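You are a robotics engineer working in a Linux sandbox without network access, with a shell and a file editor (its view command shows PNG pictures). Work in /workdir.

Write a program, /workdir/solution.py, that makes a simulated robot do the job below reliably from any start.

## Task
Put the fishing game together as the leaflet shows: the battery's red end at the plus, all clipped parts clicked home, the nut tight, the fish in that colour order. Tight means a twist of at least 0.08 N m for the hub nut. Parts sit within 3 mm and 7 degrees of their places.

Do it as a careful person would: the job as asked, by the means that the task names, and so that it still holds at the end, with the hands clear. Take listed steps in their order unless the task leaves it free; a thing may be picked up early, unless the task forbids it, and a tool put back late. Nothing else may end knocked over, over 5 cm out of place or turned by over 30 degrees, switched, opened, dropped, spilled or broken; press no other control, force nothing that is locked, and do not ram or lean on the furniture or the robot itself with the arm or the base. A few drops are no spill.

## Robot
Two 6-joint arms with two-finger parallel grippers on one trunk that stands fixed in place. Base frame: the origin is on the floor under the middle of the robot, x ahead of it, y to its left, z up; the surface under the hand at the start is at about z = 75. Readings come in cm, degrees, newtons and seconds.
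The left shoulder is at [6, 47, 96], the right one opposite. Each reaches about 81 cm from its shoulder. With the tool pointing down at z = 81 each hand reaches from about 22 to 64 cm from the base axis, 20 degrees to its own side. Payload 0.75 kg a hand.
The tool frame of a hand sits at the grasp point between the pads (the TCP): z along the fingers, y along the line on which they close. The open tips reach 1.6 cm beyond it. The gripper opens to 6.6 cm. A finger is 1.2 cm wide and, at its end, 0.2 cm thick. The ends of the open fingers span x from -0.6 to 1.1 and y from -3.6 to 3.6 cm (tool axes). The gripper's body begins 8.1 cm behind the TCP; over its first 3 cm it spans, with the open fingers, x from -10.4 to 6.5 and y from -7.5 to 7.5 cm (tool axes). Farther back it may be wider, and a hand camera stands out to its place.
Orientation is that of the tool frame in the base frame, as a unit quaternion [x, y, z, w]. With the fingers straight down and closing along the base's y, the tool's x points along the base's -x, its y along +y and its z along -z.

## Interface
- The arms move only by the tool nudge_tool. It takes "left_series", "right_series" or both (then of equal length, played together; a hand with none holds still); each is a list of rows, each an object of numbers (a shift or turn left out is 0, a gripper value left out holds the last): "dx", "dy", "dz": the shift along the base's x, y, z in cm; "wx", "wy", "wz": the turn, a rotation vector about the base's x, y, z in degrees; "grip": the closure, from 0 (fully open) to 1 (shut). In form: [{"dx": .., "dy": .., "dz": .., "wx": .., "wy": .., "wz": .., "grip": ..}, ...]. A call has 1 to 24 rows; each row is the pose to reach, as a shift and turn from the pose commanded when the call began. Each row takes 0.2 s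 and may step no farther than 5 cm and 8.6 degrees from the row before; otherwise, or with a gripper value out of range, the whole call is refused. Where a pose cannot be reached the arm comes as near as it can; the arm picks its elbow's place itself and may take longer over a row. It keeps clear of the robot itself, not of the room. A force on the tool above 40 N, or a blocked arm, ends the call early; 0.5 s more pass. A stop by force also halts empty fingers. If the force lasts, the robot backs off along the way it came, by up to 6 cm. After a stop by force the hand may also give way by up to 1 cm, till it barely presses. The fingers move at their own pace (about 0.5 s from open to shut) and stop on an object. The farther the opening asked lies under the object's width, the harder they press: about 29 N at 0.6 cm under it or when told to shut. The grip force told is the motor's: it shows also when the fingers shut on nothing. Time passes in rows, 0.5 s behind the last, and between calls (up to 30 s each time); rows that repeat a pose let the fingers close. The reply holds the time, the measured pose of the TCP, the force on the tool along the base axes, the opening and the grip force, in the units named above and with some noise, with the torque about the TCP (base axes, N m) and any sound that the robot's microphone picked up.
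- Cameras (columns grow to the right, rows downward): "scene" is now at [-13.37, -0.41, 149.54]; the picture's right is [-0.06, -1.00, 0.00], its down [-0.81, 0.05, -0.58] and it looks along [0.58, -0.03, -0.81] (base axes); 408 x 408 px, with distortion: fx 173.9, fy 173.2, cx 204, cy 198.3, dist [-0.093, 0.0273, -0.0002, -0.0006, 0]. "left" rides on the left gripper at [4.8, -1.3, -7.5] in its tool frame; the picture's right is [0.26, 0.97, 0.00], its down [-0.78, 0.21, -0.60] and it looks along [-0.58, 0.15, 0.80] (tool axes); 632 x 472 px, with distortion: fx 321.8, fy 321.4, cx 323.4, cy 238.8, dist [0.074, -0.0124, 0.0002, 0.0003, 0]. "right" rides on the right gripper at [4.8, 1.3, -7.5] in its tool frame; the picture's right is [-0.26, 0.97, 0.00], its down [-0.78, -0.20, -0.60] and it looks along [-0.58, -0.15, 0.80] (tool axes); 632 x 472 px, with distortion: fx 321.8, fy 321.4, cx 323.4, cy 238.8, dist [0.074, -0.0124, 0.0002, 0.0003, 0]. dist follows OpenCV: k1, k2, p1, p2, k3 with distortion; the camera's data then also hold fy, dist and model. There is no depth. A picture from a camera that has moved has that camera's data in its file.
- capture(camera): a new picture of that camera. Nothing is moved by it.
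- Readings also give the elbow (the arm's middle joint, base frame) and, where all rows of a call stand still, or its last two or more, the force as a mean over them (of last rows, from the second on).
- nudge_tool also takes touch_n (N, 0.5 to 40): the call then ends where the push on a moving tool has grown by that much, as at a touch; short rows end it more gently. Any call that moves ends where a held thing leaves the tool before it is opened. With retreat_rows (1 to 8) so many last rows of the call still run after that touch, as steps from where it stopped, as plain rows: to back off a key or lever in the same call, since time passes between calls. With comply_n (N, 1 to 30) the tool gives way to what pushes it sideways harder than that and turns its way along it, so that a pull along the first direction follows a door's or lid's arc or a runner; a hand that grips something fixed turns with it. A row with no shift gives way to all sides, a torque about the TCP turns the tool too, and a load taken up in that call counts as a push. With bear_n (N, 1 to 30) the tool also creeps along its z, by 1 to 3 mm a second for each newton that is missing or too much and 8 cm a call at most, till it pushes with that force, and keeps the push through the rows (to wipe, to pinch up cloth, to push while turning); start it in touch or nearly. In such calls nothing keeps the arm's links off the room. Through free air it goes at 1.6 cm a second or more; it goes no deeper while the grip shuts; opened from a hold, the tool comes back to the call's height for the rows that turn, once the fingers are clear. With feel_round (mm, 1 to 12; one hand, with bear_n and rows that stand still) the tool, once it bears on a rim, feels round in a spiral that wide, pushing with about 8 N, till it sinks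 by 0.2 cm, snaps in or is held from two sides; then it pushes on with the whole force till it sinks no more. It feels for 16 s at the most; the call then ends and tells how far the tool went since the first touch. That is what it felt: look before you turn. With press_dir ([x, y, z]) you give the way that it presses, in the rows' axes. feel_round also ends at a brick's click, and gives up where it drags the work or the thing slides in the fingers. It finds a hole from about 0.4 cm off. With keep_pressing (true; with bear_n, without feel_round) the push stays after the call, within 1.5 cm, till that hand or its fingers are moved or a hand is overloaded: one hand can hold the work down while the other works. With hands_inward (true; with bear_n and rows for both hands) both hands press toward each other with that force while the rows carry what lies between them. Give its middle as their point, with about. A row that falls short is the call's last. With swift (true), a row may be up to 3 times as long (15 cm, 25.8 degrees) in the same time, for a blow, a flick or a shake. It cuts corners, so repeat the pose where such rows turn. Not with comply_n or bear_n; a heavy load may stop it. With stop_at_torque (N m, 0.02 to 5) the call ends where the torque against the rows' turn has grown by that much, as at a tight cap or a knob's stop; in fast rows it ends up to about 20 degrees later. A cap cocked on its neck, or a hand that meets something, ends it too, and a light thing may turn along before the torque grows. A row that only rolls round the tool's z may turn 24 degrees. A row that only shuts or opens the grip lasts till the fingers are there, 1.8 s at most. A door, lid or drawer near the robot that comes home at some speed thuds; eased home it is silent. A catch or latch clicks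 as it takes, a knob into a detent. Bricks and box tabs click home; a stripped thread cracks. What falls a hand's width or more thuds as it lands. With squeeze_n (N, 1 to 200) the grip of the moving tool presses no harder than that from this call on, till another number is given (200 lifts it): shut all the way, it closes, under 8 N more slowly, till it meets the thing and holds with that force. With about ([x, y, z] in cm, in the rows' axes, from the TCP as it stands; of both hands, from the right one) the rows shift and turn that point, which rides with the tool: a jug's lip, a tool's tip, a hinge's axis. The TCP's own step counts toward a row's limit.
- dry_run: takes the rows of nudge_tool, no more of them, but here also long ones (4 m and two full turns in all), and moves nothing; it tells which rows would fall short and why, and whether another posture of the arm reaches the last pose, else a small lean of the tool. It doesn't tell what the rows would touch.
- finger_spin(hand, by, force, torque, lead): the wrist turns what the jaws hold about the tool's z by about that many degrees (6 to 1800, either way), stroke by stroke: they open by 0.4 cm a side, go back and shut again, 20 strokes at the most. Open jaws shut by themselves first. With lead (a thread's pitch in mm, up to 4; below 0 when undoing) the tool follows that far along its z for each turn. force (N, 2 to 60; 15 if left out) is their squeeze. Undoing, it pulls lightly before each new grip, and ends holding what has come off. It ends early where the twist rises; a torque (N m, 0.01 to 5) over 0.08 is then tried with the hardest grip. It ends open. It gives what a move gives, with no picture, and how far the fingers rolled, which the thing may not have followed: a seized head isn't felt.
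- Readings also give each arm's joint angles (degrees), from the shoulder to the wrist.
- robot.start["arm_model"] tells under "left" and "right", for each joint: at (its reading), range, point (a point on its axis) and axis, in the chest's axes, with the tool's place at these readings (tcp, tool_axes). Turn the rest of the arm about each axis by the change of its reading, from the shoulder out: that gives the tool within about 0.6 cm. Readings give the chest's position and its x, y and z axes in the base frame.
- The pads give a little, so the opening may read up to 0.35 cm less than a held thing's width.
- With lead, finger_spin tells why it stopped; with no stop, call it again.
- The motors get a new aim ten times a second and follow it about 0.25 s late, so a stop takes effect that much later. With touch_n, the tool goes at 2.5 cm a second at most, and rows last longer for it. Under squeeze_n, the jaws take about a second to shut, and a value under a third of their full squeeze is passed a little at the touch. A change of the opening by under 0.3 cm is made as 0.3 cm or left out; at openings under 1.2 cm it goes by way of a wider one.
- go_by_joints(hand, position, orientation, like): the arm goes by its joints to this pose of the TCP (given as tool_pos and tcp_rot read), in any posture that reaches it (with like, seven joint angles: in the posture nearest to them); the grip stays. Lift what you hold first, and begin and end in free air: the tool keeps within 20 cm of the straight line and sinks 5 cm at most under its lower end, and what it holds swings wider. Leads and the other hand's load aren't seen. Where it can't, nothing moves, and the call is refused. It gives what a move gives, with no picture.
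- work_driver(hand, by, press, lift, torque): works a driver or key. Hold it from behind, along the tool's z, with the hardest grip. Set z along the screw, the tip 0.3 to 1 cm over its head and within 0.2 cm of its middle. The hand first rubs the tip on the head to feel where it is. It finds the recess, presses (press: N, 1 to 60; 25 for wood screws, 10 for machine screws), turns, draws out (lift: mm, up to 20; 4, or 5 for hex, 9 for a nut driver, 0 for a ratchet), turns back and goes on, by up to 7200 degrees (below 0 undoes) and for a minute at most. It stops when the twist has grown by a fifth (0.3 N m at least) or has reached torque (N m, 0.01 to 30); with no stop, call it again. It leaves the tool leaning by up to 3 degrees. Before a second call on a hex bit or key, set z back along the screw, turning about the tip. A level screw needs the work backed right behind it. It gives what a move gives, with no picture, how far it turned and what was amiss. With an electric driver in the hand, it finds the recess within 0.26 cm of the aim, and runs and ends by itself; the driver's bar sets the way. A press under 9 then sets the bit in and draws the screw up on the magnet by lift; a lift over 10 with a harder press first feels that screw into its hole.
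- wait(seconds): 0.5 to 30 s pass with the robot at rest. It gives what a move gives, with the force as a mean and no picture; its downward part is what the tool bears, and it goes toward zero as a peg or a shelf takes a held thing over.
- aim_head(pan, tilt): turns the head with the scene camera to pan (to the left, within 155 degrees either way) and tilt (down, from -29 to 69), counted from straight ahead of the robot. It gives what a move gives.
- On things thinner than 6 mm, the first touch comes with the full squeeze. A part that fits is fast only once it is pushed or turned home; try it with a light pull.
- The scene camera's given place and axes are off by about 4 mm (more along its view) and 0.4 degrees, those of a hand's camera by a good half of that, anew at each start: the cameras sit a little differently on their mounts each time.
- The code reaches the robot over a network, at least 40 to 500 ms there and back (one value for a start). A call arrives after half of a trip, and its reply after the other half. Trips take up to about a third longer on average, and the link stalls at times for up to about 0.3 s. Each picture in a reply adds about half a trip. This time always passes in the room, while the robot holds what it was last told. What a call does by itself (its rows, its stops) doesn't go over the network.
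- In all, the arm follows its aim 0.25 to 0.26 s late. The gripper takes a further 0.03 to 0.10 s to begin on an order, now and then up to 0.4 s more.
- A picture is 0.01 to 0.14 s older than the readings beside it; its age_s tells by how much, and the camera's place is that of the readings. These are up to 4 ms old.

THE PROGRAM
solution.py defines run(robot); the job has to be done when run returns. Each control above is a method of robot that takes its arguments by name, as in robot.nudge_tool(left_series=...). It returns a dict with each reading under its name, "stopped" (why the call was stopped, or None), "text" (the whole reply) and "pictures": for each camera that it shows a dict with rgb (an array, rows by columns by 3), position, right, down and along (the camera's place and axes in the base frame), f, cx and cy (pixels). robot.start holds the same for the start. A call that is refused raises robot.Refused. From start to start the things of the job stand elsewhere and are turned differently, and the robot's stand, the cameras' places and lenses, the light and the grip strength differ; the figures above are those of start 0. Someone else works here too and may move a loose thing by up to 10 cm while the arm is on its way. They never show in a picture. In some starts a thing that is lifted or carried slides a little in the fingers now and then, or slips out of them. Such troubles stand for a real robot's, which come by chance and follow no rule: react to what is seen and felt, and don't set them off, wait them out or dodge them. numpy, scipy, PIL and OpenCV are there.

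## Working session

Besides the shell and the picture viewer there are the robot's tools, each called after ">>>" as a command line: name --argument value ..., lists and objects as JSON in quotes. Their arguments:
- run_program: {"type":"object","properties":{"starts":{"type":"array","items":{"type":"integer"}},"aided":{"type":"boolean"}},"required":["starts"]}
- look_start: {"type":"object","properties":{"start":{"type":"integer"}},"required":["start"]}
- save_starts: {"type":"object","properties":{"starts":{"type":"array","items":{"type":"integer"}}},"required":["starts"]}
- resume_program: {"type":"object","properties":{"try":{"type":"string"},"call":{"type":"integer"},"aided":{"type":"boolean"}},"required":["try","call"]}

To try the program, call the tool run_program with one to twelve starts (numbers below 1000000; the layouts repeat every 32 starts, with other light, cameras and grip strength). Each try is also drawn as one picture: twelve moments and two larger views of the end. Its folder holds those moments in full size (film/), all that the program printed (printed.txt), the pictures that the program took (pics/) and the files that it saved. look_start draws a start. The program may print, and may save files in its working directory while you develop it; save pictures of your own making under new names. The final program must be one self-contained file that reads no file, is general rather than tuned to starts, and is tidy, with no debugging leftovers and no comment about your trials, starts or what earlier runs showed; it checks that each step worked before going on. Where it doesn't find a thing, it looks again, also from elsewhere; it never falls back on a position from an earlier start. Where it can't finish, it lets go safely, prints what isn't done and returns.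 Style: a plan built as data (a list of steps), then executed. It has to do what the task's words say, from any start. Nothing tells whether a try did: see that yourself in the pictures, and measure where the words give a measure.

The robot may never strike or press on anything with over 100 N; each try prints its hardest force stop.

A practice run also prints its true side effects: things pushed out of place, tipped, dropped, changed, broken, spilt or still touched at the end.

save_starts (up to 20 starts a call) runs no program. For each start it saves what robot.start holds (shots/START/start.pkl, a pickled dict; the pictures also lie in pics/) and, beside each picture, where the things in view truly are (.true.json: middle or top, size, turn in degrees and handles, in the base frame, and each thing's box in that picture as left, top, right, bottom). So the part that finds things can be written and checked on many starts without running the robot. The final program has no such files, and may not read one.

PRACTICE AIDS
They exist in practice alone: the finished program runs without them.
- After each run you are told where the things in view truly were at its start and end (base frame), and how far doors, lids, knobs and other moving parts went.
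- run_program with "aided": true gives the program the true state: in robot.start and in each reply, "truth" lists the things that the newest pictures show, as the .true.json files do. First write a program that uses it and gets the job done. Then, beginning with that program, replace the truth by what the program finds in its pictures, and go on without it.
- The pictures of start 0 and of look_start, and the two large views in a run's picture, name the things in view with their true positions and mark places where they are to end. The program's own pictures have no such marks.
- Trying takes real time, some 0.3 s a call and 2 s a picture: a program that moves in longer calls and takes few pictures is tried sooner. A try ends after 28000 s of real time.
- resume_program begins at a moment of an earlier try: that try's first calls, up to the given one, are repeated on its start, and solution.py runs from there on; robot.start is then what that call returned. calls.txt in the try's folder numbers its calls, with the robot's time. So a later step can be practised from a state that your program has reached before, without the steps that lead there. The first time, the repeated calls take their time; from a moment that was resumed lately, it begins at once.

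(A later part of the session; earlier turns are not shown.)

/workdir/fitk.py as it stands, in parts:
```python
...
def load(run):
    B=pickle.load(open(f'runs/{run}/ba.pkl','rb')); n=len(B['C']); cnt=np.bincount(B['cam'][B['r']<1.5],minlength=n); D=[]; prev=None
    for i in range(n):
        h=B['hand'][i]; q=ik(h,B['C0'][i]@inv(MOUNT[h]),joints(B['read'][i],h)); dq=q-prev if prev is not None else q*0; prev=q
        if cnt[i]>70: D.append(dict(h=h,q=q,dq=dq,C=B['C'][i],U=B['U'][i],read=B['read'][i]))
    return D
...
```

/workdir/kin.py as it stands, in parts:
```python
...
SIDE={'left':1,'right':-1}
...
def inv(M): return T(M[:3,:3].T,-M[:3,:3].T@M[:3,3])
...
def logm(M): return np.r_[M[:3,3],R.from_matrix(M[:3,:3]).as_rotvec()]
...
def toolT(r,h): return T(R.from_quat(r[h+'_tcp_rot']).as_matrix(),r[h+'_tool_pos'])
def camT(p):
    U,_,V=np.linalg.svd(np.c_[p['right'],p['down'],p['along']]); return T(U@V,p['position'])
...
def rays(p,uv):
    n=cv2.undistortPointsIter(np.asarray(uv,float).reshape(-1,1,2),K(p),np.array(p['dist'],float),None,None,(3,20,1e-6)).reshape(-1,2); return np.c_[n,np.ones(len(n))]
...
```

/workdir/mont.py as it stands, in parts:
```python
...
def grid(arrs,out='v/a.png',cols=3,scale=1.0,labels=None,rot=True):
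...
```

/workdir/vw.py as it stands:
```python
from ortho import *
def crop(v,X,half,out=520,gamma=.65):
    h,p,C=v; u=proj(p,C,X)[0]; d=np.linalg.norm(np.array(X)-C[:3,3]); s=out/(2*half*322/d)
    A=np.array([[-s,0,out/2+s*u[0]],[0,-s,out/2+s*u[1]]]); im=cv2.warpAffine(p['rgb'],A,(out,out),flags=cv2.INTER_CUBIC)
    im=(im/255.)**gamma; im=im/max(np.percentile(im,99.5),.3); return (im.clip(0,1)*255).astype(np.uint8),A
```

View /workdir/start0/pics/000_scene.png

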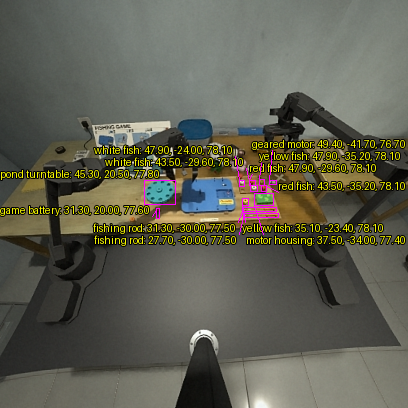

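```bash
cd /workdir; cat ortho.py; cat fitk.py; cat lay.py; cat solution.py; ls shots/0 shots/0/pics; cat shots/0/pics/*scene.true.json | head -c 5000; nproc; free -m
```

```text
from kba import *; from mont import *
MK=cv2.imread('/workdir/v/mask.png',0); MK={'left':MK[:,:632],'right':MK[:,632:]}
def views(run,cal=None):
    x=pickle.load(open(f'runs/{cal or run}/cal.pkl','rb')); return [(h,p,camof(h,p,r,x[h])) for h,p,r,_ in loadpics(run)]
def ortho(V,z,x0,x1,y0,y1,res,best=25,pct=60):
    xs=np.arange(x1,x0,-res); ys=np.arange(y1,y0,-res); X,Y=np.meshgrid(xs,ys,indexing='ij'); W=np.c_[X.ravel(),Y.ravel(),np.full(X.size,z)]
    c=np.array([(x0+x1)/2,(y0+y1)/2,z]); L=[]
    for h,p,C in V:
        u=proj(p,C,c)[0]; d=c-C[:3,3]
        if d@C[:3,2]>0 and 0<u[0]<631 and 0<u[1]<471 and MK[h][int(u[1]),int(u[0])]: L.append((np.linalg.norm(d)**2/abs(d[2]),h,p,C))
    S=[]
    for _,h,p,C in sorted(L,key=lambda a:a[0])[:best]:
        u=proj(p,C,W).reshape(*X.shape,2).astype(np.float32); a=cv2.remap(p['rgb'],u,None,cv2.INTER_CUBIC).astype(np.float32); a[cv2.remap(MK[h],u,None,0)==0]=np.nan; S.append(a)
    S=np.sort(np.array(S),0); n=np.isfinite(S).sum(0,keepdims=True)
    return np.nan_to_num(np.take_along_axis(S,((n-1).clip(0)*pct/100).astype(int),0)[0]).clip(0,255).astype(np.uint8)
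def ticks(im,x0,x1,y0,y1,res,step=1):
    im=im.copy()
    for x in np.arange(np.ceil(x0),x1,step):
        r=int(round((x1-x)/res)); cv2.line(im,(0,r),(8,r),(255,255,255)); cv2.putText(im,f'{x:g}',(10,r+4),0,.35,(255,255,0))
        for y in np.arange(np.ceil(y0),y1,step): cv2.circle(im,(int(round((y1-y)/res)),r),1,(255,255,0),-1)
    for y in np.arange(np.ceil(y0),y1,step): cv2.putText(im,f'{y:g}',(int(round((y1-y)/res))-8,12),0,.35,(255,255,0))
    return im
import sys,pickle
from kin import *
from scipy.optimize import least_squares
np.set_printoptions(precision=2,suppress=True,linewidth=170)
MOUNT={'left':expm([4.76,-1.27,-7.5,-.544,-.419,1.264]),'right':expm([4.78,1.27,-7.53,-.449,-.583,1.76])}
def load(run):
    B=pickle.load(open(f'runs/{run}/ba.pkl','rb')); n=len(B['C']); cnt=np.bincount(B['cam'][B['r']<1.5],minlength=n); D=[]; prev=None
    for i in range(n):
        h=B['hand'][i]; q=ik(h,B['C0'][i]@inv(MOUNT[h]),joints(B['read'][i],h)); dq=q-prev if prev is not None else q*0; prev=q
        if cnt[i]>70: D.append(dict(h=h,q=q,dq=dq,C=B['C'][i],U=B['U'][i],read=B['read'][i]))
    return D
def lever(h,q):
    M,P,A=fk(h,q,full=True); g=np.array([0,0,-1.])
    tq=lambda c,k:np.r_[[A[j]@np.cross(c-P[j],g) if j<=k else 0 for j in range(6)]]
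    return np.array([tq(P[2],1),tq(P[4],2),tq(P[4]+10*M[:3,2],5)])/30
if __name__=='__main__':
  for run in sys.argv[1:]:
    D=load(run)
    for d in D: d['L']=lever(d['h'],d['q'])
    for h in SIDE:
      Dh=[d for d in D if d['h']==h]
      for level in range(3):
        def model(x,d):
            dq=np.radians(x[13:19].copy()); L=d['L']
            if level>=1: dq+=np.radians(np.r_[0,x[19:22]@L[:,1],x[22:24]@L[1:,2],x[24]*L[2,3],x[25]*L[2,4],0])
            if level>=2: dq+=np.radians(x[26:32]*np.tanh(d['dq']/.01))+np.radians(x[32:38]*np.tanh(L.sum(0)/.02))*[0,0,0,1,1,0]
            M=fk(h,d['q']+dq)@MOUNT[h]@expm(x[7:13]*[1,1,1,.01,.01,.01]); W=T(p=[42,0,77])@expm(x[:6]*[1,1,1,.01,.01,.01])@T(p=[-42,0,-77]); M=W@M
            M[:3,3]=(M[:3,3]-[42,0,77])*(1+.01*x[6])+[42,0,77]; return M
        f=lambda x:np.r_[np.concatenate([logm(inv(model(x,d))@d['C'])*[1,1,1,20,20,20] for d in Dh]),x*.01]
        s=least_squares(f,np.zeros(38),loss='soft_l1',f_scale=.05,max_nfev=25)
        e=s.fun[:-38].reshape(-1,6)
        print(run,h,len(Dh),level,'mad',np.median(np.abs(e),0)*[15,15,15,4.3,4.3,4.3])
      x=s.x; print('  W',x[:7],'mount',x[7:13],'\n  off',x[13:19],'sag',x[19:26],'\n  dir',x[26:32],'sgn',x[35:37])
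import json,pickle,sys,numpy as np
for s in map(int,sys.argv[1:]):
    T=json.load(open(f'shots/{s}/pics/000_scene.true.json'))['things']
    tt=[t for t in T if t['name']=='pond turntable']
    ho=[t for t in T if t['name']=='motor housing']
    o=np.array(tt[0]['centre'])-[45.3,20.5,77.8] if tt else np.array(ho[0]['centre'])-[37.5,-34,77.4]
    out=[]
    for t in T:
        c=np.array(t['centre'])-o
        if t['yaw']==-90 and t['tilt']==0 and 'motor' not in t['name'][-5:] and t['name'] not in('hub nut','drive cog'): continue
        out.append(f"{t['name'].split()[0][0]+t['name'].split()[1][:3]}({c[0]:.0f},{c[1]:.0f},{c[2]:.1f} y{t['yaw']:.0f} t{t['tilt']})")
    print(s,o.round(1),len(T),' '.join(out))
import sys,os,time,pickle
sys.path.insert(0,'/workdir')
from dev import *
def run(robot):
    D=Dev(robot); cal=pickle.load(open('/workdir/runs/006_start0/cal.pkl','rb'))
    def up(h,z=88):
        p,r=D.pose(h); D.go(h,[p[0],p[1],max(p[2],z)],r)
    def group(name,h,tg,vs,zmin):
        up(h); p,r=D.pose(h); D.go(h,[tg[0]-2,tg[1],88],ori(vs[0][0],0)); n=sum(x[0]=='capture' for x in D.log)
        for yaw,pitch,d in vs: view(D,cal,h,tg,yaw,pitch,d,zmin)
        print(name,n,sum(x[0]=='capture' for x in D.log))
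    D.go('left',(28,40,100),ori(0))
    group('bay','right',(41.3,-13.9,77.3),[(-90,-15,12),(-45,-30,12),(0,-30,12),(0,-10,12),(0,10,12),(45,-25,12),(90,-30,12),(90,-10,12),(90,10,12),(135,-15,12),(180,-15,12),(180,5,12)],82.3)
    group('clip','right',(32,-11.5,79),[(180,0,12),(135,0,12),(90,25,12),(90,-20,12),(45,0,12),(0,20,12),(0,-25,12)],82.3)
    group('spin','right',(41.3,-1.5,80.5),[(0,20,14),(45,30,14),(90,30,14)],83)
    group('hous','right',(37.5,-34,77.5),[(90,20,15),(0,20,15),(0,-30,15),(-60,15,15),(-90,25,15),(-120,15,15)],83)
    group('rod','right',(29.5,-26,77.5),[(-90,0,14),(0,-30,14),(0,20,14),(60,10,14)],82)
    group('rodh','right',(29.5,-35,77.5),[(90,20,13),(0,-30,13),(0,20,13)],82)
    group('motor','right',(49.4,-41.7,76.5),[(-90,20,12),(-45,0,12),(0,20,12),(0,-30,12),(60,20,12),(120,20,12),(170,0,12)],80.5)
    group('fish','right',(56.2,-38.1,76.7),[(90,30,12),(45,35,12),(0,-15,12),(-45,15,12)],81)
    group('fish2','right',(61.1,-31.3,76.7),[(45,30,13),(0,10,13)],82)
    up('right',95); D.go('right',(28,-40,100),ori(0))
    group('tt','left',(45.3,20.5,78),[(0,-30,18),(0,25,15),(-45,30,14),(-90,-20,14),(-90,25,14)],82)
    group('bat','left',(31.3,20,77.6),[(-90,30,12),(-90,-25,12),(0,-30,12),(0,30,12),(60,20,12)],82)
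    group('cog','left',(29.7,33.1,75.6),[(60,-25,11),(0,-32,11),(0,10,11),(-60,30,11),(-90,35,11)],79)
    group('nut','left',(24.8,1.2,76.3),[(-90,30,11),(-90,-10,11),(-45,0,11),(-130,20,11)],80.5)
    group('clip2','left',(32,.5,79),[(-130,0,12),(-90,25,12),(-90,-20,12),(0,20,12)],82.3)
    up('left',92); n=sum(x[0]=='capture' for x in D.log); print('fingers',n)
    for h,p in (('left',(36,2,90)),('right',(36,-6,90))):
        D.go(h,p,ori(0,-10))
        for g in (0,.25,.5,.7,.85,1,0):
            D.call('nudge_tool',**{h+'_series':[{'grip':g}]}); D.shot(h)
        D.go(h,(32,35*SIDE[h],98),ori(0))
    print('gripper',sum(x[0]=='capture' for x in D.log))
    true_go(D,cal,'left',T(ori(-180,0).as_matrix(),(36,6,92)))
    for yaw,g in ((-180,0),(-135,0),(-90,0),(-45,0),(0,0),(45,.7),(90,.7)):
        true_go(D,cal,'left',T(ori(yaw,0).as_matrix(),(36,6,92)),grip=g)
        view(D,cal,'right',(36,6,96),90,55,27)
    D.save()
shots/0:
pics
start.pkl

shots/0/pics:
000_left.json
000_left.png
000_left.true.json
000_right.json
000_right.png
000_right.true.json
000_scene.json
000_scene.png
000_scene.true.json
{"time_s": 0.0, "things": [{"name": "pond turntable", "centre": [45.3, 20.5, 77.8], "size": [15.8, 15.8, 2.8], "yaw": -90.0, "tilt": 0, "foot_top_z": [76.4, 79.2], "box": [144, 180, 175, 204]}, {"name": "red fish", "centre": [47.9, -29.6, 78.1], "size": [2.6, 2.6, 3.4], "yaw": -90.0, "tilt": 0, "foot_top_z": [76.4, 79.8], "box": [249, 180, 255, 185]}, {"name": "yellow fish", "centre": [35.1, -23.4, 78.1], "size": [2.6, 2.6, 3.4], "yaw": -68.0, "tilt": 0, "foot_top_z": [76.4, 79.8], "box": [242, 198, 248, 205]}, {"name": "white fish", "centre": [61.1, -31.3, 76.7], "size": [2.6, 2.6, 3.4], "yaw": -10.0, "tilt": 180, "foot_top_z": [75.0, 78.4]}, {"name": "red fish", "centre":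 [43.5, -35.2, 78.1], "size": [2.6, 2.6, 3.4], "yaw": -90.0, "tilt": 0, "foot_top_z": [76.4, 79.8], "box": [261, 185, 266, 191]}, {"name": "yellow fish", "centre": [47.9, -35.2, 78.1], "size": [2.6, 2.6, 3.4], "yaw": -90.0, "tilt": 0, "foot_top_z": [76.4, 79.8], "box": [259, 179, 264, 185]}, {"name": "white fish", "centre": [43.5, -29.6, 78.1], "size": [2.6, 2.6, 3.4], "yaw": -90.0, "tilt": 0, "foot_top_z": [76.4, 79.8], "box": [250, 185, 257, 191]}, {"name": "red fish", "centre": [52.3, -24.0, 78.1], "size": [2.6, 2.6, 3.4], "yaw": -90.0, "tilt": 0, "foot_top_z": [76.4, 79.8]}, {"name": "yellow fish", "centre": [56.2, -38.1, 76.7], "size": [2.6, 2.6, 3.4], "yaw": 159.0, "tilt": 0, "foot_top_z": [75.0, 78.4]}, {"name": "white fish", "centre": [47.9, -24.0, 78.1], "size": [2.6, 2.6, 3.4], "yaw": -90.0, "tilt": 0, "foot_top_z": [76.4, 79.8], "box": [239, 180, 244, 186]}, {"name": "game battery", "centre": [31.3, 20.0, 77.6], "size": [1.4, 5.0, 1.4], "yaw": -90.0, "tilt": 0, "foot_top_z": [76.9, 78.3], "box": [156, 208, 159, 218]}, {"name": "geared motor", "centre": [49.4, -41.7, 76.7], "size": [4.0, 2.2, 2.7], "yaw": 105.0, "tilt": 140, "foot_top_z": [74.3, 79.0], "box": [269, 180, 276, 184]}, {"name": "drive cog", "centre": [29.7, 33.1, 75.6], "size": [2.3, 2.3, 1.2], "yaw": 120.0, "tilt": 0, "foot_top_z": [75.0, 76.2]}, {"name": "motor housing", "centre": [37.5, -34.0, 77.4], "size": [8.5, 5.9, 2.0], "yaw": -90.0, "tilt": 0, "foot_top_z": [76.4, 78.4], "box": [254, 193, 273, 205]}, {"name": "fishing rod", "centre": [31.3, -30.0, 77.5], "size": [17.2, 1.2, 1.2], "yaw": -90.0, "tilt": 0, "foot_top_z": [76.9, 78.1], "box": [242, 207, 276, 211]}, {"name": "fishing rod", "centre": [27.7, -30.0, 77.5], "size": [17.2, 1.2, 1.2], "yaw": -90.0, "tilt": 0, "foot_top_z": [76.9, 78.1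], "box": [243, 213, 278, 217]}]}2
               total        used        free      shared  buff/cache   available
Mem:            3984         326        3317          13         565        3658
Swap:              0           0           0
```

```bash
cd /workdir; python3 -c "
import pickle
from mont import *
V=pickle.load(open('v/VB.pkl','rb')); print(len(V))
V11=pickle.load(open('v/V11.pkl','rb'))
idx=[1,3,7,13,20,23,29,36,38,43,48,53]
grid([V11[i][1]['rgb'] for i in idx],'v/a.png',cols=3,scale=.9,labels=idx)
"; ls pics; ls runs/011_start0
```

```text
253
calls.txt
film
film.png
log.pkl
pics
printed.txt
solution.py
```

View /workdir/v/a.png

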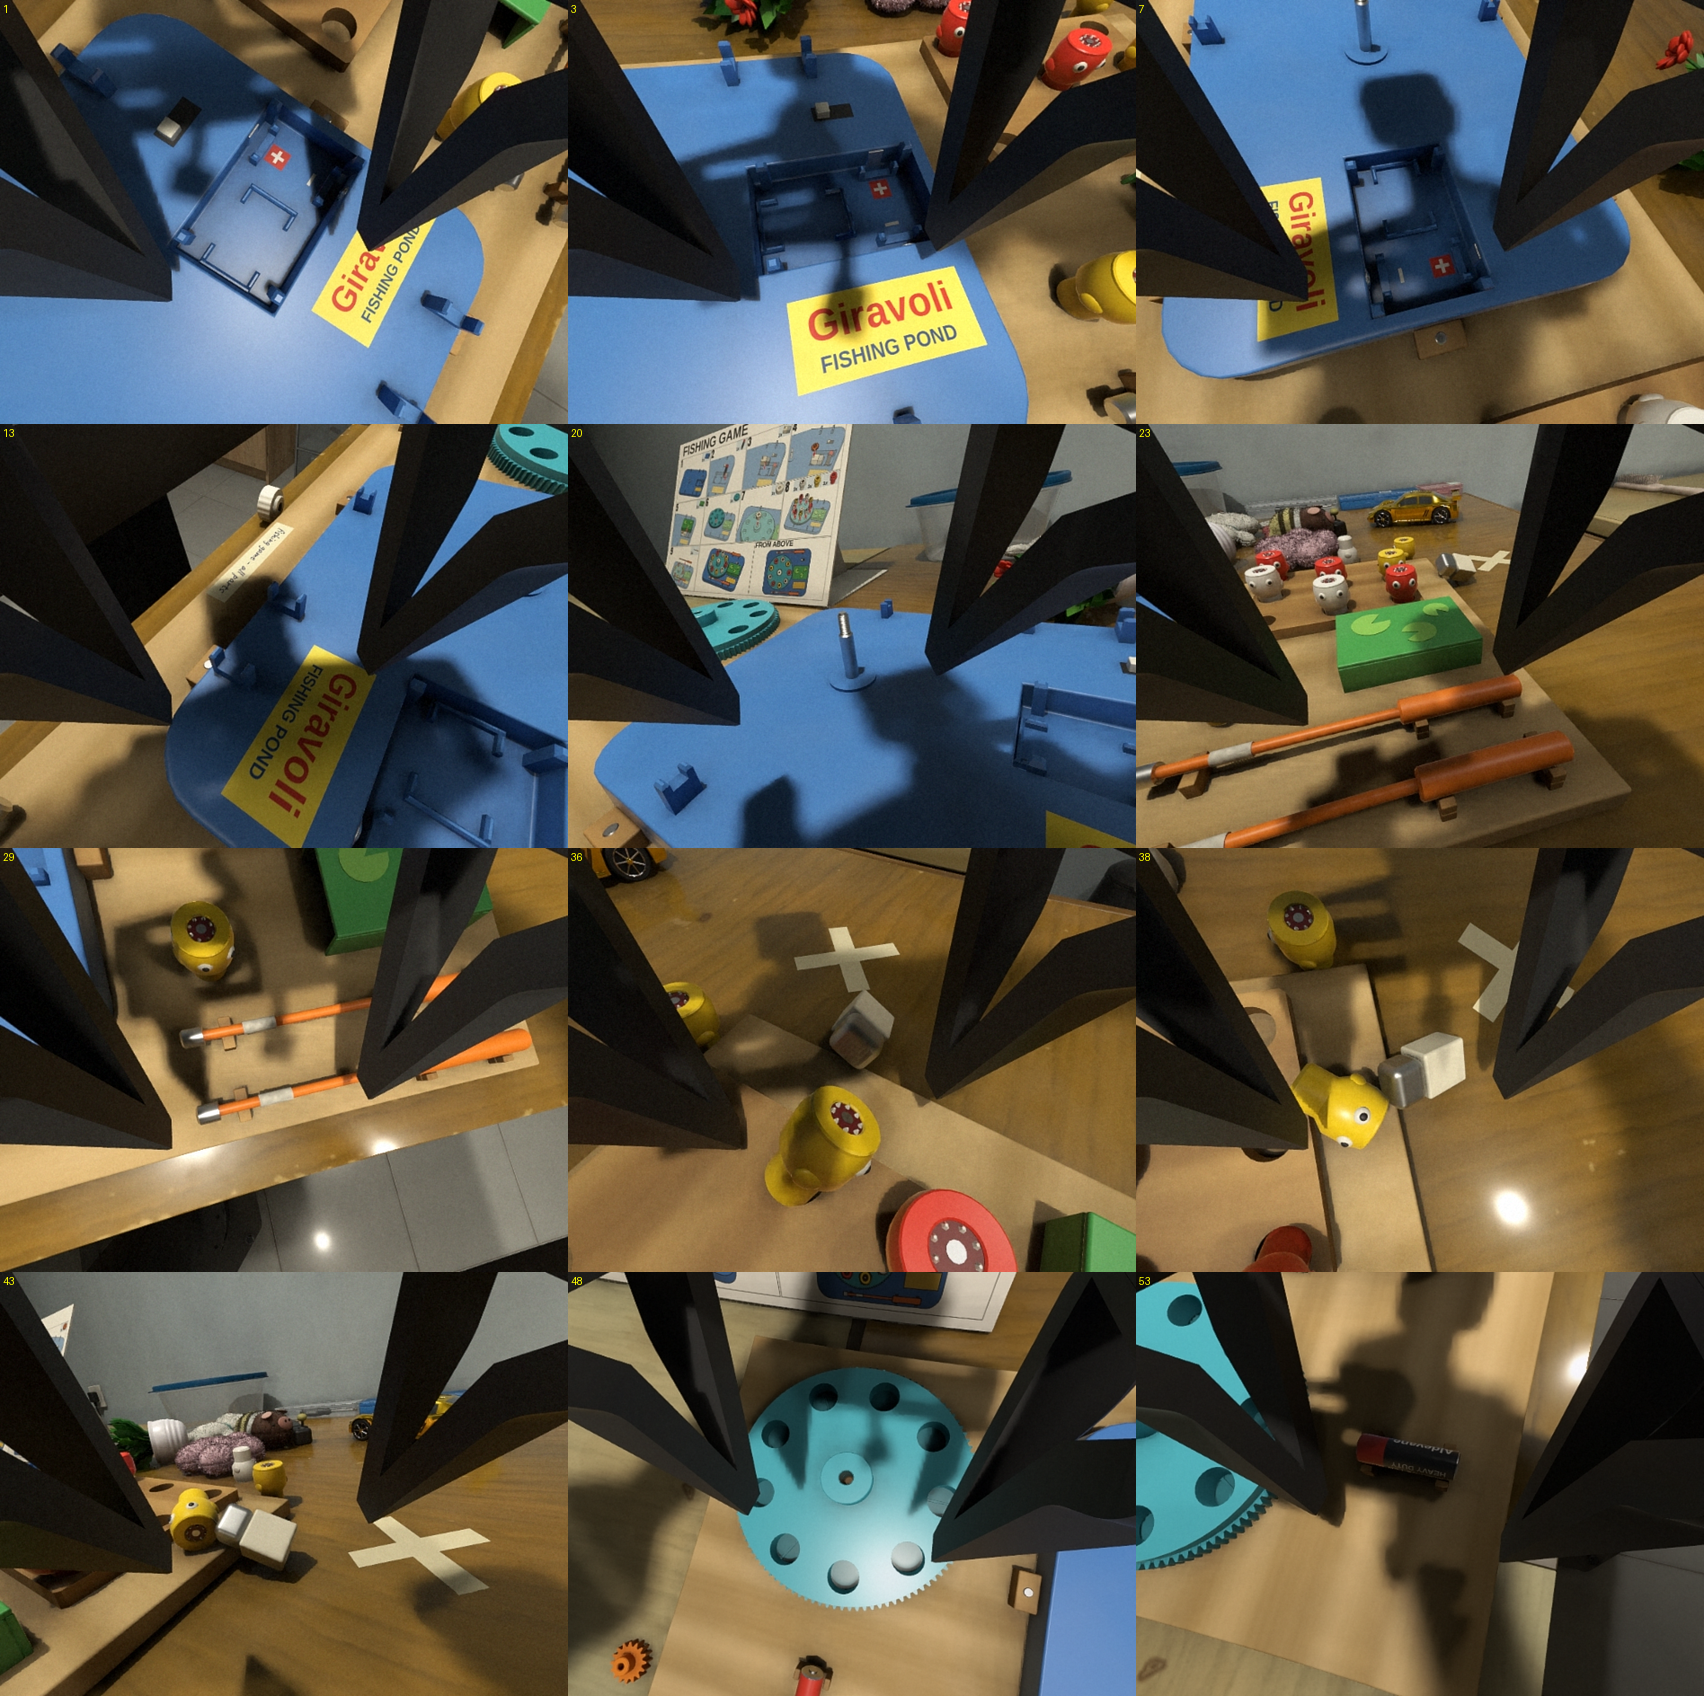

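```bash
cd /workdir; python3 -c "
import pickle
from mont import *
V11=pickle.load(open('v/V11.pkl','rb'))
g=lambda a:((a/255.)**.5*255).astype('uint8')
idx=[70,72,73,75,77,79]
grid([g(V11[i][1]['rgb']) for i in idx],'v/a.png',cols=3,scale=1,labels=idx,rot=False)
idx=[87,88,89,90]
grid([g(V11[i][1]['rgb']) for i in idx],'v/b.png',cols=2,scale=1.3,labels=idx)
"
```

```text
(no output)
```

View /workdir/v/a.png

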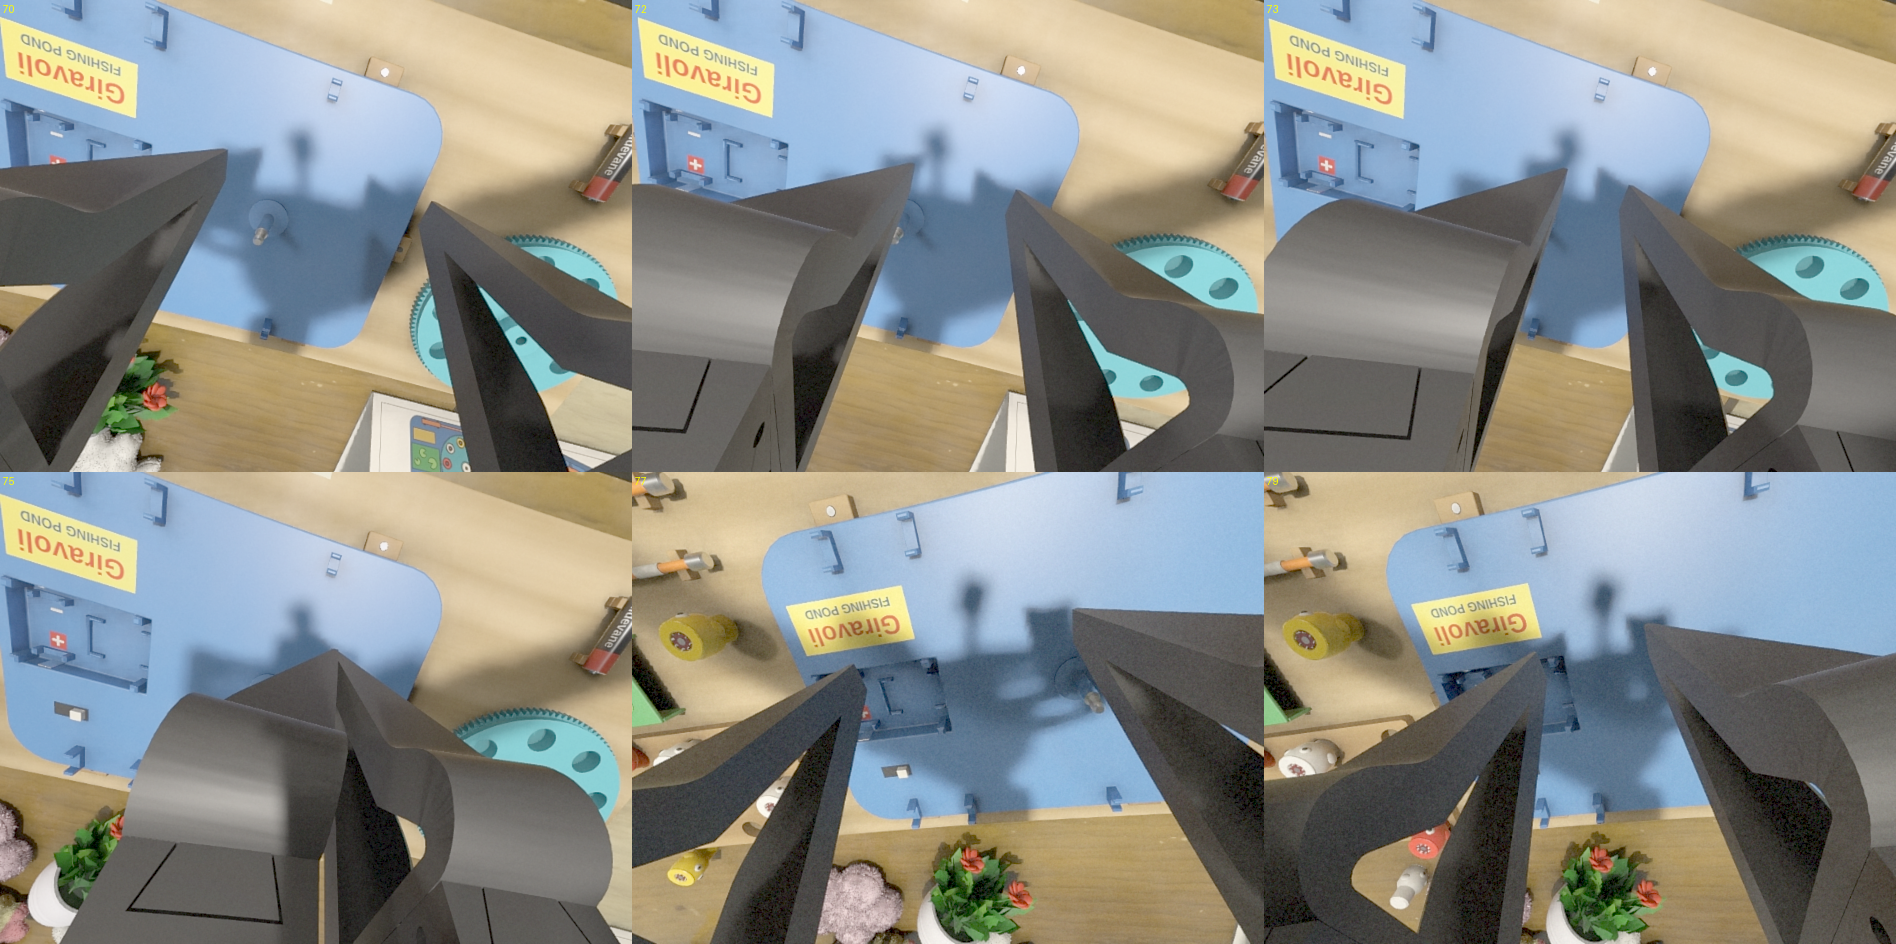

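View /workdir/v/b.png

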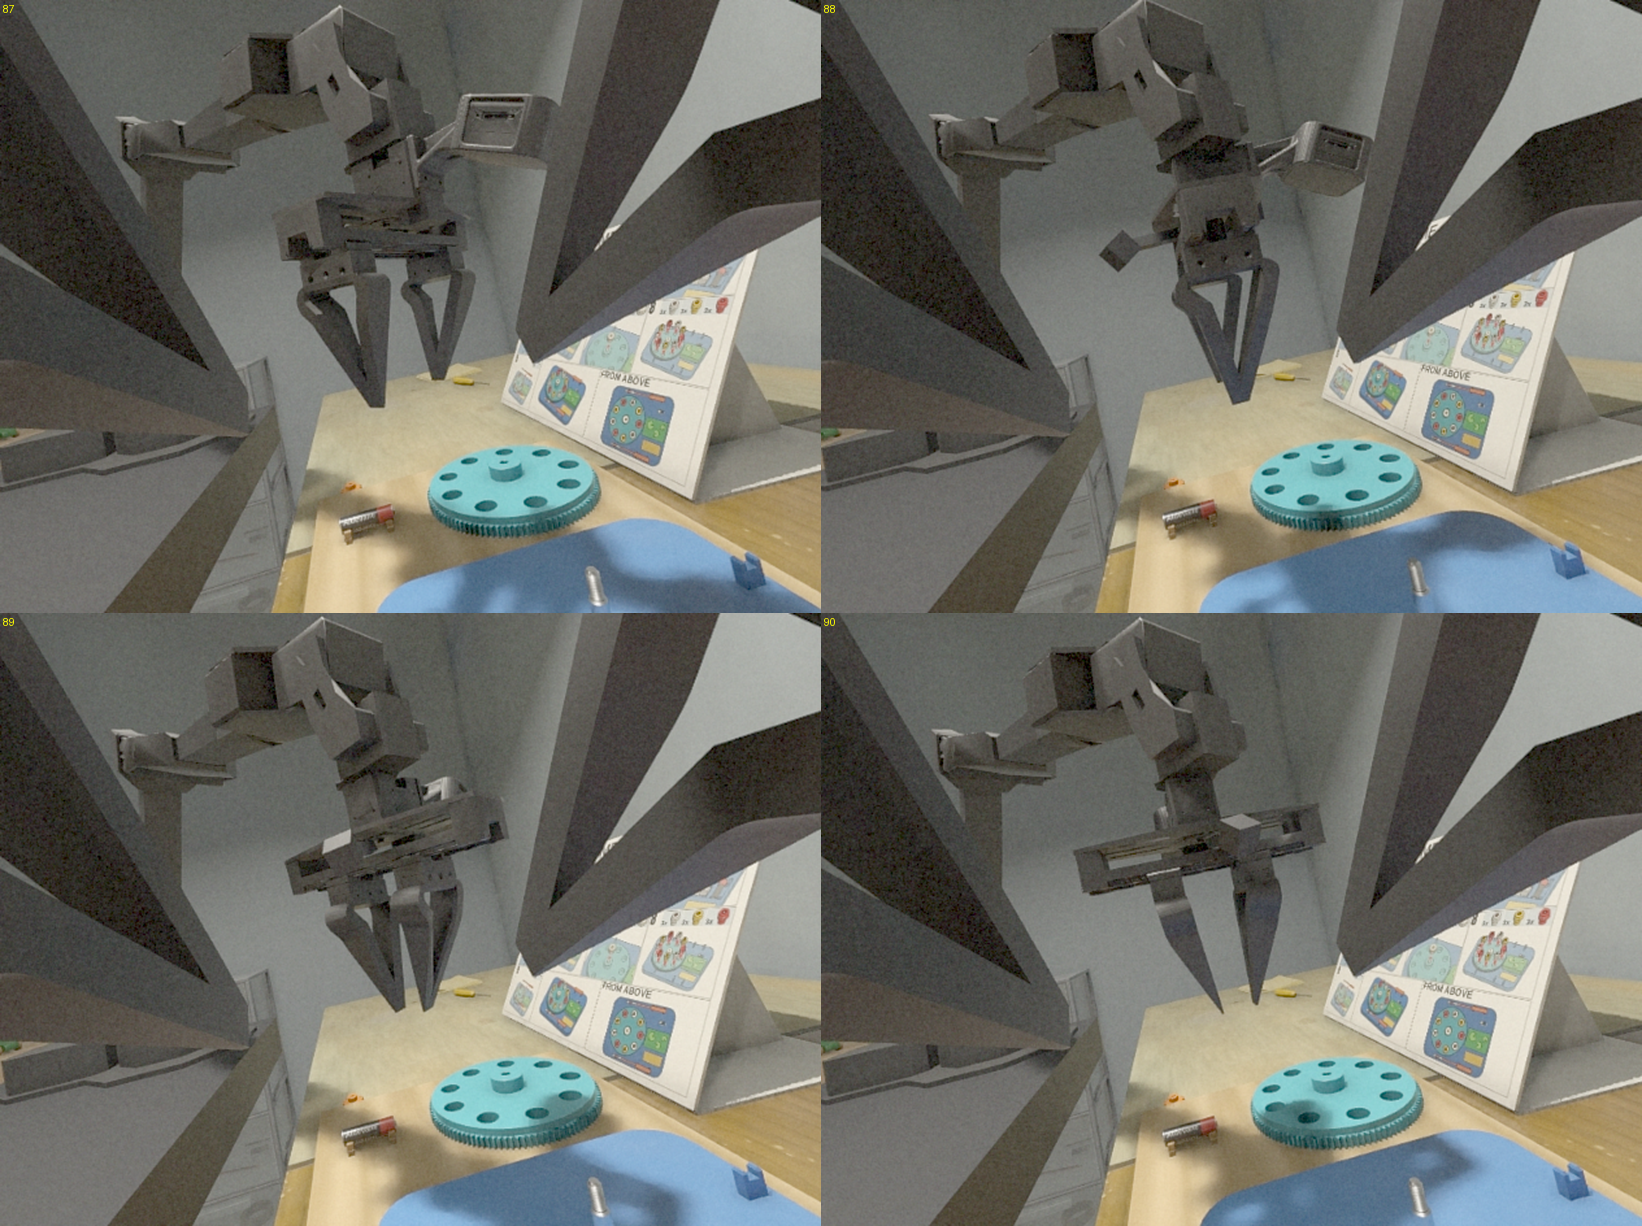

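```bash
mkdir -p /workdir/src; cd /workdir; cat > src/a_geometry.py <<'EOF'
import heapq
import itertools
from collections import namedtuple
from functools import lru_cache

import cv2
import numpy as np
from scipy.optimize import least_squares
from scipy.spatial import ConvexHull
from scipy.spatial.transform import Rotation

cv2.setNumThreads(1)
DEG = np.pi / 180
X, Y, Z = np.eye(3)


class Trouble(Exception):
    """A step did not go as it should."""


# ---------------------------------------------------------------- poses

def turn(vector):
    return cv2.Rodrigues(np.asarray(vector, float))[0]


def turn_vector(rotation):
    return Rotation.from_matrix(rotation).as_rotvec()


def pose(place=(0, 0, 0), rotation=np.eye(3)):
    out = np.zeros(np.shape(rotation)[:-2] + (4, 4))
    out[..., :3, :3], out[..., :3, 3], out[..., 3, 3] = rotation, place, 1
    return out


def inverse(p):
    back = np.swapaxes(p[..., :3, :3], -1, -2)
    return pose(-(back @ p[..., :3, 3:])[..., 0], back)


def twisted(twist):
    return pose(twist[:3], turn(twist[3:]))


def twist_of(p):
    return np.r_[p[:3, 3], turn_vector(p[:3, :3])]


def shifted(p, shift):
    out = p.copy()
    out[..., :3, 3] += shift
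    return out


def spun(p, vector, about=None):
    """The pose turned about a point, by default its own origin."""
    about = p[:3, 3] if about is None else about
    rotation = turn(vector)
    return pose(about + rotation @ (p[:3, 3] - about), rotation @ p[:3, :3])


def carry(p, points):
    return points @ np.swapaxes(p[..., :3, :3], -1, -2) + p[..., None, :3, 3]


def norm(v):
    return np.sqrt((np.asarray(v) ** 2).sum(-1))


def unit(v):
    return v / np.maximum(norm(v), 1e-12)[..., None]


def angle_between(a, b):
    return np.arccos(np.clip((unit(a) * unit(b)).sum(-1), -1, 1))


def swing(a, b):
    """The smallest turn that takes direction a to direction b."""
    axis = np.cross(a, b)
    if norm(axis) < 1e-9:
        axis = np.cross(a, [.6, .8, .01])
    return unit(axis) * angle_between(a, b)


def heading(angle):
    return np.stack([np.cos(angle), np.sin(angle), np.zeros_like(angle)], -1)


# ---------------------------------------------------------------- shapes

class Solid:
    """A convex piece of one paint: its planes, and its edges with the normals on both sides."""

    def __init__(self, points, paint):
        self.paint = paint
        hull = ConvexHull(points)
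        self.corners = hull.points[hull.vertices]
        self.planes = np.unique(hull.equations.round(6), axis=0)
        self.centre = (self.corners.min(0) + self.corners.max(0)) / 2
        self.radius = norm(self.corners - self.centre).max()
        face, corner = np.nonzero(hull.neighbors > np.arange(len(hull.neighbors))[:, None])
        normals = np.stack([hull.equations[face, :3], hull.equations[hull.neighbors[face, corner], :3]], 1)
        ends = hull.points[hull.simplices[face[:, None], (corner[:, None] + [1, 2]) % 3]]
        bent = angle_between(normals[:, 0], normals[:, 1]) > 1e-3
        self.ends, self.normals = ends[bent], normals[bent]


def box(xs, ys, zs, paint):
    return Solid(list(itertools.product(xs, ys, zs)), paint)


def ring_points(profile, at=(0, 0, 0), axis=2, sides=28):
    around = heading(np.arange(sides) * 2 * np.pi / sides)
    points = np.concatenate([around * radius + Z * height for height, radius in profile])
    return np.roll(points, axis - 2, 1) + at


def lathe(profile, paint, at=(0, 0, 0), axis=2, sides=28):
    """A solid of revolution from (height, radius) pairs."""
    return Solid(ring_points(profile, at, axis, sides), paint)


def disc(radius, height, paint, at=(0, 0, 0)):
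    return lathe([(height - .01, radius), (height + .004, radius)], paint, at)


class Shape:
    """Solids that move together, with points along their edges."""

    def __init__(self, solids, spacing=.15):
        self.solids = solids
        self.corners = np.concatenate([s.corners for s in solids])
        self.radius = norm(self.corners).max()
        self.centres = np.array([s.centre for s in solids])
        self.radii = np.array([s.radius for s in solids])
        ends = np.concatenate([s.ends for s in solids])
        counts = np.floor(norm(ends[:, 1] - ends[:, 0]) / spacing + np.random.default_rng(0).random(len(ends)))
        edge = np.repeat(np.arange(len(ends)), counts.astype(int))
        share = (np.arange(len(edge)) - np.searchsorted(edge, edge) + .5) / counts[edge]
        span = ends[edge, 1] - ends[edge, 0]
        self.points, self.tangents = ends[edge, 0] + span * share[:, None], unit(span)
        self.normals = np.concatenate([s.normals for s in solids])[edge]
        self.creased = angle_between(self.normals[:, 0], self.normals[:, 1]) > 40 * DEG

    def cast(self, origin, rays):
        """Depth, paint (-1 for a miss) and normal where unit rays first meet the shape."""
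        depth, paint, normal = np.full(len(rays), np.inf), np.full(len(rays), -1), np.zeros((len(rays), 3))
        centres = self.centres - origin
        near = (centres @ rays.T) ** 2 > ((centres ** 2).sum(1) - self.radii ** 2)[:, None]
        for solid, chosen in zip(self.solids, near):
            chosen = np.flatnonzero(chosen)
            if len(chosen):
                slope = rays[chosen] @ solid.planes[:, :3].T + 1e-12
                reach = -(solid.planes[:, :3] @ origin + solid.planes[:, 3]) / slope
                entries = np.where(slope < 0, reach, 0)
                face = entries.argmax(1)
                entry = entries[np.arange(len(face)), face]
                hit = (entry > 0) & (entry < depth[chosen]) & (entry < np.where(slope > 0, reach, np.inf).min(1))
                chosen = chosen[hit]
                depth[chosen], paint[chosen], normal[chosen] = entry[hit], solid.paint, solid.planes[face[hit], :3]
        return depth, paint, normal


def cast(bodies, origin, rays):
    """Shape.cast over several (shape, pose) pairs."""
    depth, paint, normal = np.full(len(rays), np.inf), np.full(len(rays), -1), np.zeros((len(rays), 3))
    for shape, where in bodies:
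        rotation = where[:3, :3]
        d, p, n = shape.cast((origin - where[:3, 3]) @ rotation, rays @ rotation)
        nearer = d < depth
        depth[nearer], paint[nearer], normal[nearer] = d[nearer], p[nearer], n[nearer] @ rotation.T
    return depth, paint, normal


EOF
python3 - <<'EOF'
import pickle,numpy as np
L=pickle.load(open('/workdir/runs/011_start0/log.pkl','rb'))
for n,k,r in L[3:6]:
    print(n,{a:(b if a!='pictures' else {c:{e:f for e,f in d.items() if e!='rgb'} for c,d in b.items()}) for a,b in r.items() if a not in('text','truth')})
from kin import *
for s in (0,3,9,14,20):
    r=pickle.load(open(f'/workdir/shots/{s}/start.pkl','rb'))
    for h in SIDE: print(s,h,logm(inv(toolT(r,h))@camT(r['pictures'][h])).round(3))
print({e:f for e,f in r['pictures']['scene'].items() if e!='rgb'}, r.keys())
EOF
```

```text
nudge_tool {'stopped': None, 'time': 7.3, 'left_tool_pos': [28.16, 39.84, 100.73], 'left_tcp_rot': [-0.001, 1.0, -0.007, 0.0], 'left_force': [4.0, -2.3, 0.9], 'left_torque': [0.05, 0.03, 0.03], 'left_width': 6.6, 'left_grasp_force': 0.1, 'left_joint angles': [17.3, -23.2, 0.0, 123.2, 0.8, 79.7, 17.3], 'left_elbow': [0.0, 48.88, 125.92], 'right_tool_pos': [39.18, -14.47, 87.88], 'right_tcp_rot': [0.707, 0.707, -0.018, 0.009], 'right_force': [-6.3, -6.3, 0.7], 'right_torque': [-0.04, 0.01, 0.1], 'right_width': 6.6, 'right_grasp_force': 0.0, 'right_joint angles': [44.9, 28.5, 0.0, 84.5, -1.1, 69.0, 135.3], 'right_elbow': [19.8, -33.2, 119.49], "right joints allow a turn about the tool's z of": [40.0, -310.0], 'chest position': [0.04, 0.02, 96.01], 'chest axes': [[1.0, 0.0, 0.0], [0.0, 1.0, 0.0], [0.0, 0.0, 1.0]], 'head pan, tilt': [-3.2, 54.4], 'pictures': {}}
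nudge_tool {'stopped': None, 'time': 8.7, 'left_tool_pos': [28.15, 39.85, 100.72], 'left_tcp_rot': [-0.001, 1.0, -0.007, 0.0], 'left_force': [4.0, -2.1, 1.4], 'left_torque': [0.09, 0.09, 0.09], 'left_width': 6.6, 'left_grasp_force': 0.0, 'left_joint angles': [17.3, -23.2, 0.0, 123.3, 0.8, 79.7, 17.3], 'left_elbow': [-0.1, 48.9, 125.89], 'right_tool_pos': [42.46, -10.39, 83.39], 'right_tcp_rot': [0.724, 0.674, 0.108, -0.097], 'right_force': [0.0, 1.3, 2.4], 'right_torque': [-0.03, 0.03, -0.08], 'right_width': 6.6, 'right_grasp_force': 0.1, 'right_joint angles': [40.7, 33.5, 0.0, 87.0, 15.5, 48.3, 125.5], 'right_elbow': [22.3, -33.03, 117.72], "right joints allow a turn about the tool's z of": [50.0, -300.0], 'chest position': [0.04, 0.02, 96.01], 'chest axes': [[1.0, 0.0, 0.0], [0.0, 1.0, 0.0], [0.0, 0.0, 1.0]], 'head pan, tilt': [-3.2, 54.4], 'pictures': {}}
wait {'stopped': None, 'time': 10.0, 'left_tool_pos': [28.14, 39.85, 100.71], 'left_tcp_rot': [-0.002, 1.0, -0.007, 0.0], 'left_force': [4.7, -2.0, 1.3], 'left_mean force': [4.25, -2.16, 1.42], 'left_torque': [0.09, 0.03, 0.07], 'left_width': 6.6, 'left_grasp_force': 0.0, 'left_joint angles': [17.3, -23.2, 0.0, 123.3, 0.8, 79.7, 17.3], 'left_elbow': [-0.1, 48.9, 125.89], 'right_tool_pos': [42.43, -10.33, 83.32], 'right_tcp_rot': [0.725, 0.673, 0.109, -0.099], 'right_force': [-0.4, 1.5, 2.8], 'right_mean force': [0.04, 1.08, 2.85], 'right_torque': [-0.09, 0.05, -0.05], 'right_width': 6.6, 'right_grasp_force': 0.1, 'right_joint angles': [40.7, 33.6, 0.0, 87.0, 15.9, 48.2, 125.3], 'right_elbow': [22.3, -33.03, 117.72], 'chest position': [0.04, 0.02, 96.01], 'chest axes': [[1.0, 0.0, 0.0], [0.0, 1.0, 0.0], [0.0, 0.0, 1.0]], 'head pan, tilt': [-3.2, 54.4], 'pictures': {}}
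0 left [ 4.764 -1.293 -7.488 -0.546 -0.419  1.264]
0 right [ 4.78   1.184 -7.553 -0.453 -0.583  1.76 ]
3 left [ 4.742 -1.203 -7.482 -0.543 -0.42   1.265]
3 right [ 4.751  1.334 -7.547 -0.447 -0.584  1.76 ]
9 left [ 4.707 -1.298 -7.472 -0.543 -0.417  1.264]
9 right [ 4.713  1.247 -7.541 -0.447 -0.582  1.759]
14 left [ 4.78  -1.194 -7.49  -0.543 -0.42   1.263]
14 right [ 4.85   1.324 -7.521 -0.449 -0.582  1.759]
20 left [ 4.804 -1.295 -7.433 -0.544 -0.42   1.263]
20 right [ 4.676  1.277 -7.537 -0.449 -0.583  1.76 ]
{'position': array([-14.04,   0.18, 148.78]), 'right': array([ 0.0261, -0.9997,  0.    ]), 'down': array([-0.8711, -0.0227, -0.4906]), 'along': array([ 0.4905,  0.0128, -0.8714]), 'f': 203.5, 'cx': 204.0, 'cy': 198.3, 'fy': 202.7, 'dist': array([-0.093 ,  0.0273, -0.0002, -0.0006,  0.    ]), 'model': 'radial', 'age_s': 0.121} dict_keys(['stopped', 'text', 'time', 'left_tool_pos', 'left_tcp_rot', 'left_force', 'left_torque', 'left_width', 'left_grasp_force', 'left_joint angles', 'left_elbow', 'right_tool_pos', 'right_tcp_rot', 'right_force', 'right_torque', 'right_width', 'right_grasp_force', 'right_joint angles', 'right_elbow', 'chest position', 'chest axes', 'head pan, tilt', 'pictures', 'arm_model'])
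```

```bash
cd /workdir; python3 -c "
from vw import *
V11=pickle.load(open('v/V11.pkl','rb'))
o=np.array([-.15,-.45,-.25])
ims=[];lab=[]
def add(i,X,half):
    ims.append(crop(V11[i],np.array(X)+o,half,400)[0]); lab.append(i)
for i in (35,37,38,39,40,41,42,43): add(i,(49.4,-41.7,76.7),3)
for i in (28,30,31): add(i,(35.1,-23.4,78.1),2.6)
add(46,(61.1,-31.3,76.7),2.6)
for i in (57,60,61): add(i,(29.7,33.1,75.6),1.8)
for i in (62,63,64,65): add(i,(24.8,1.2,76.3),2)
add(38,(49.5,-38,77.6),2.6)
grid(ims,'v/a.png',cols=5,labels=lab,rot=False)
"
```

```text
(no output)
```

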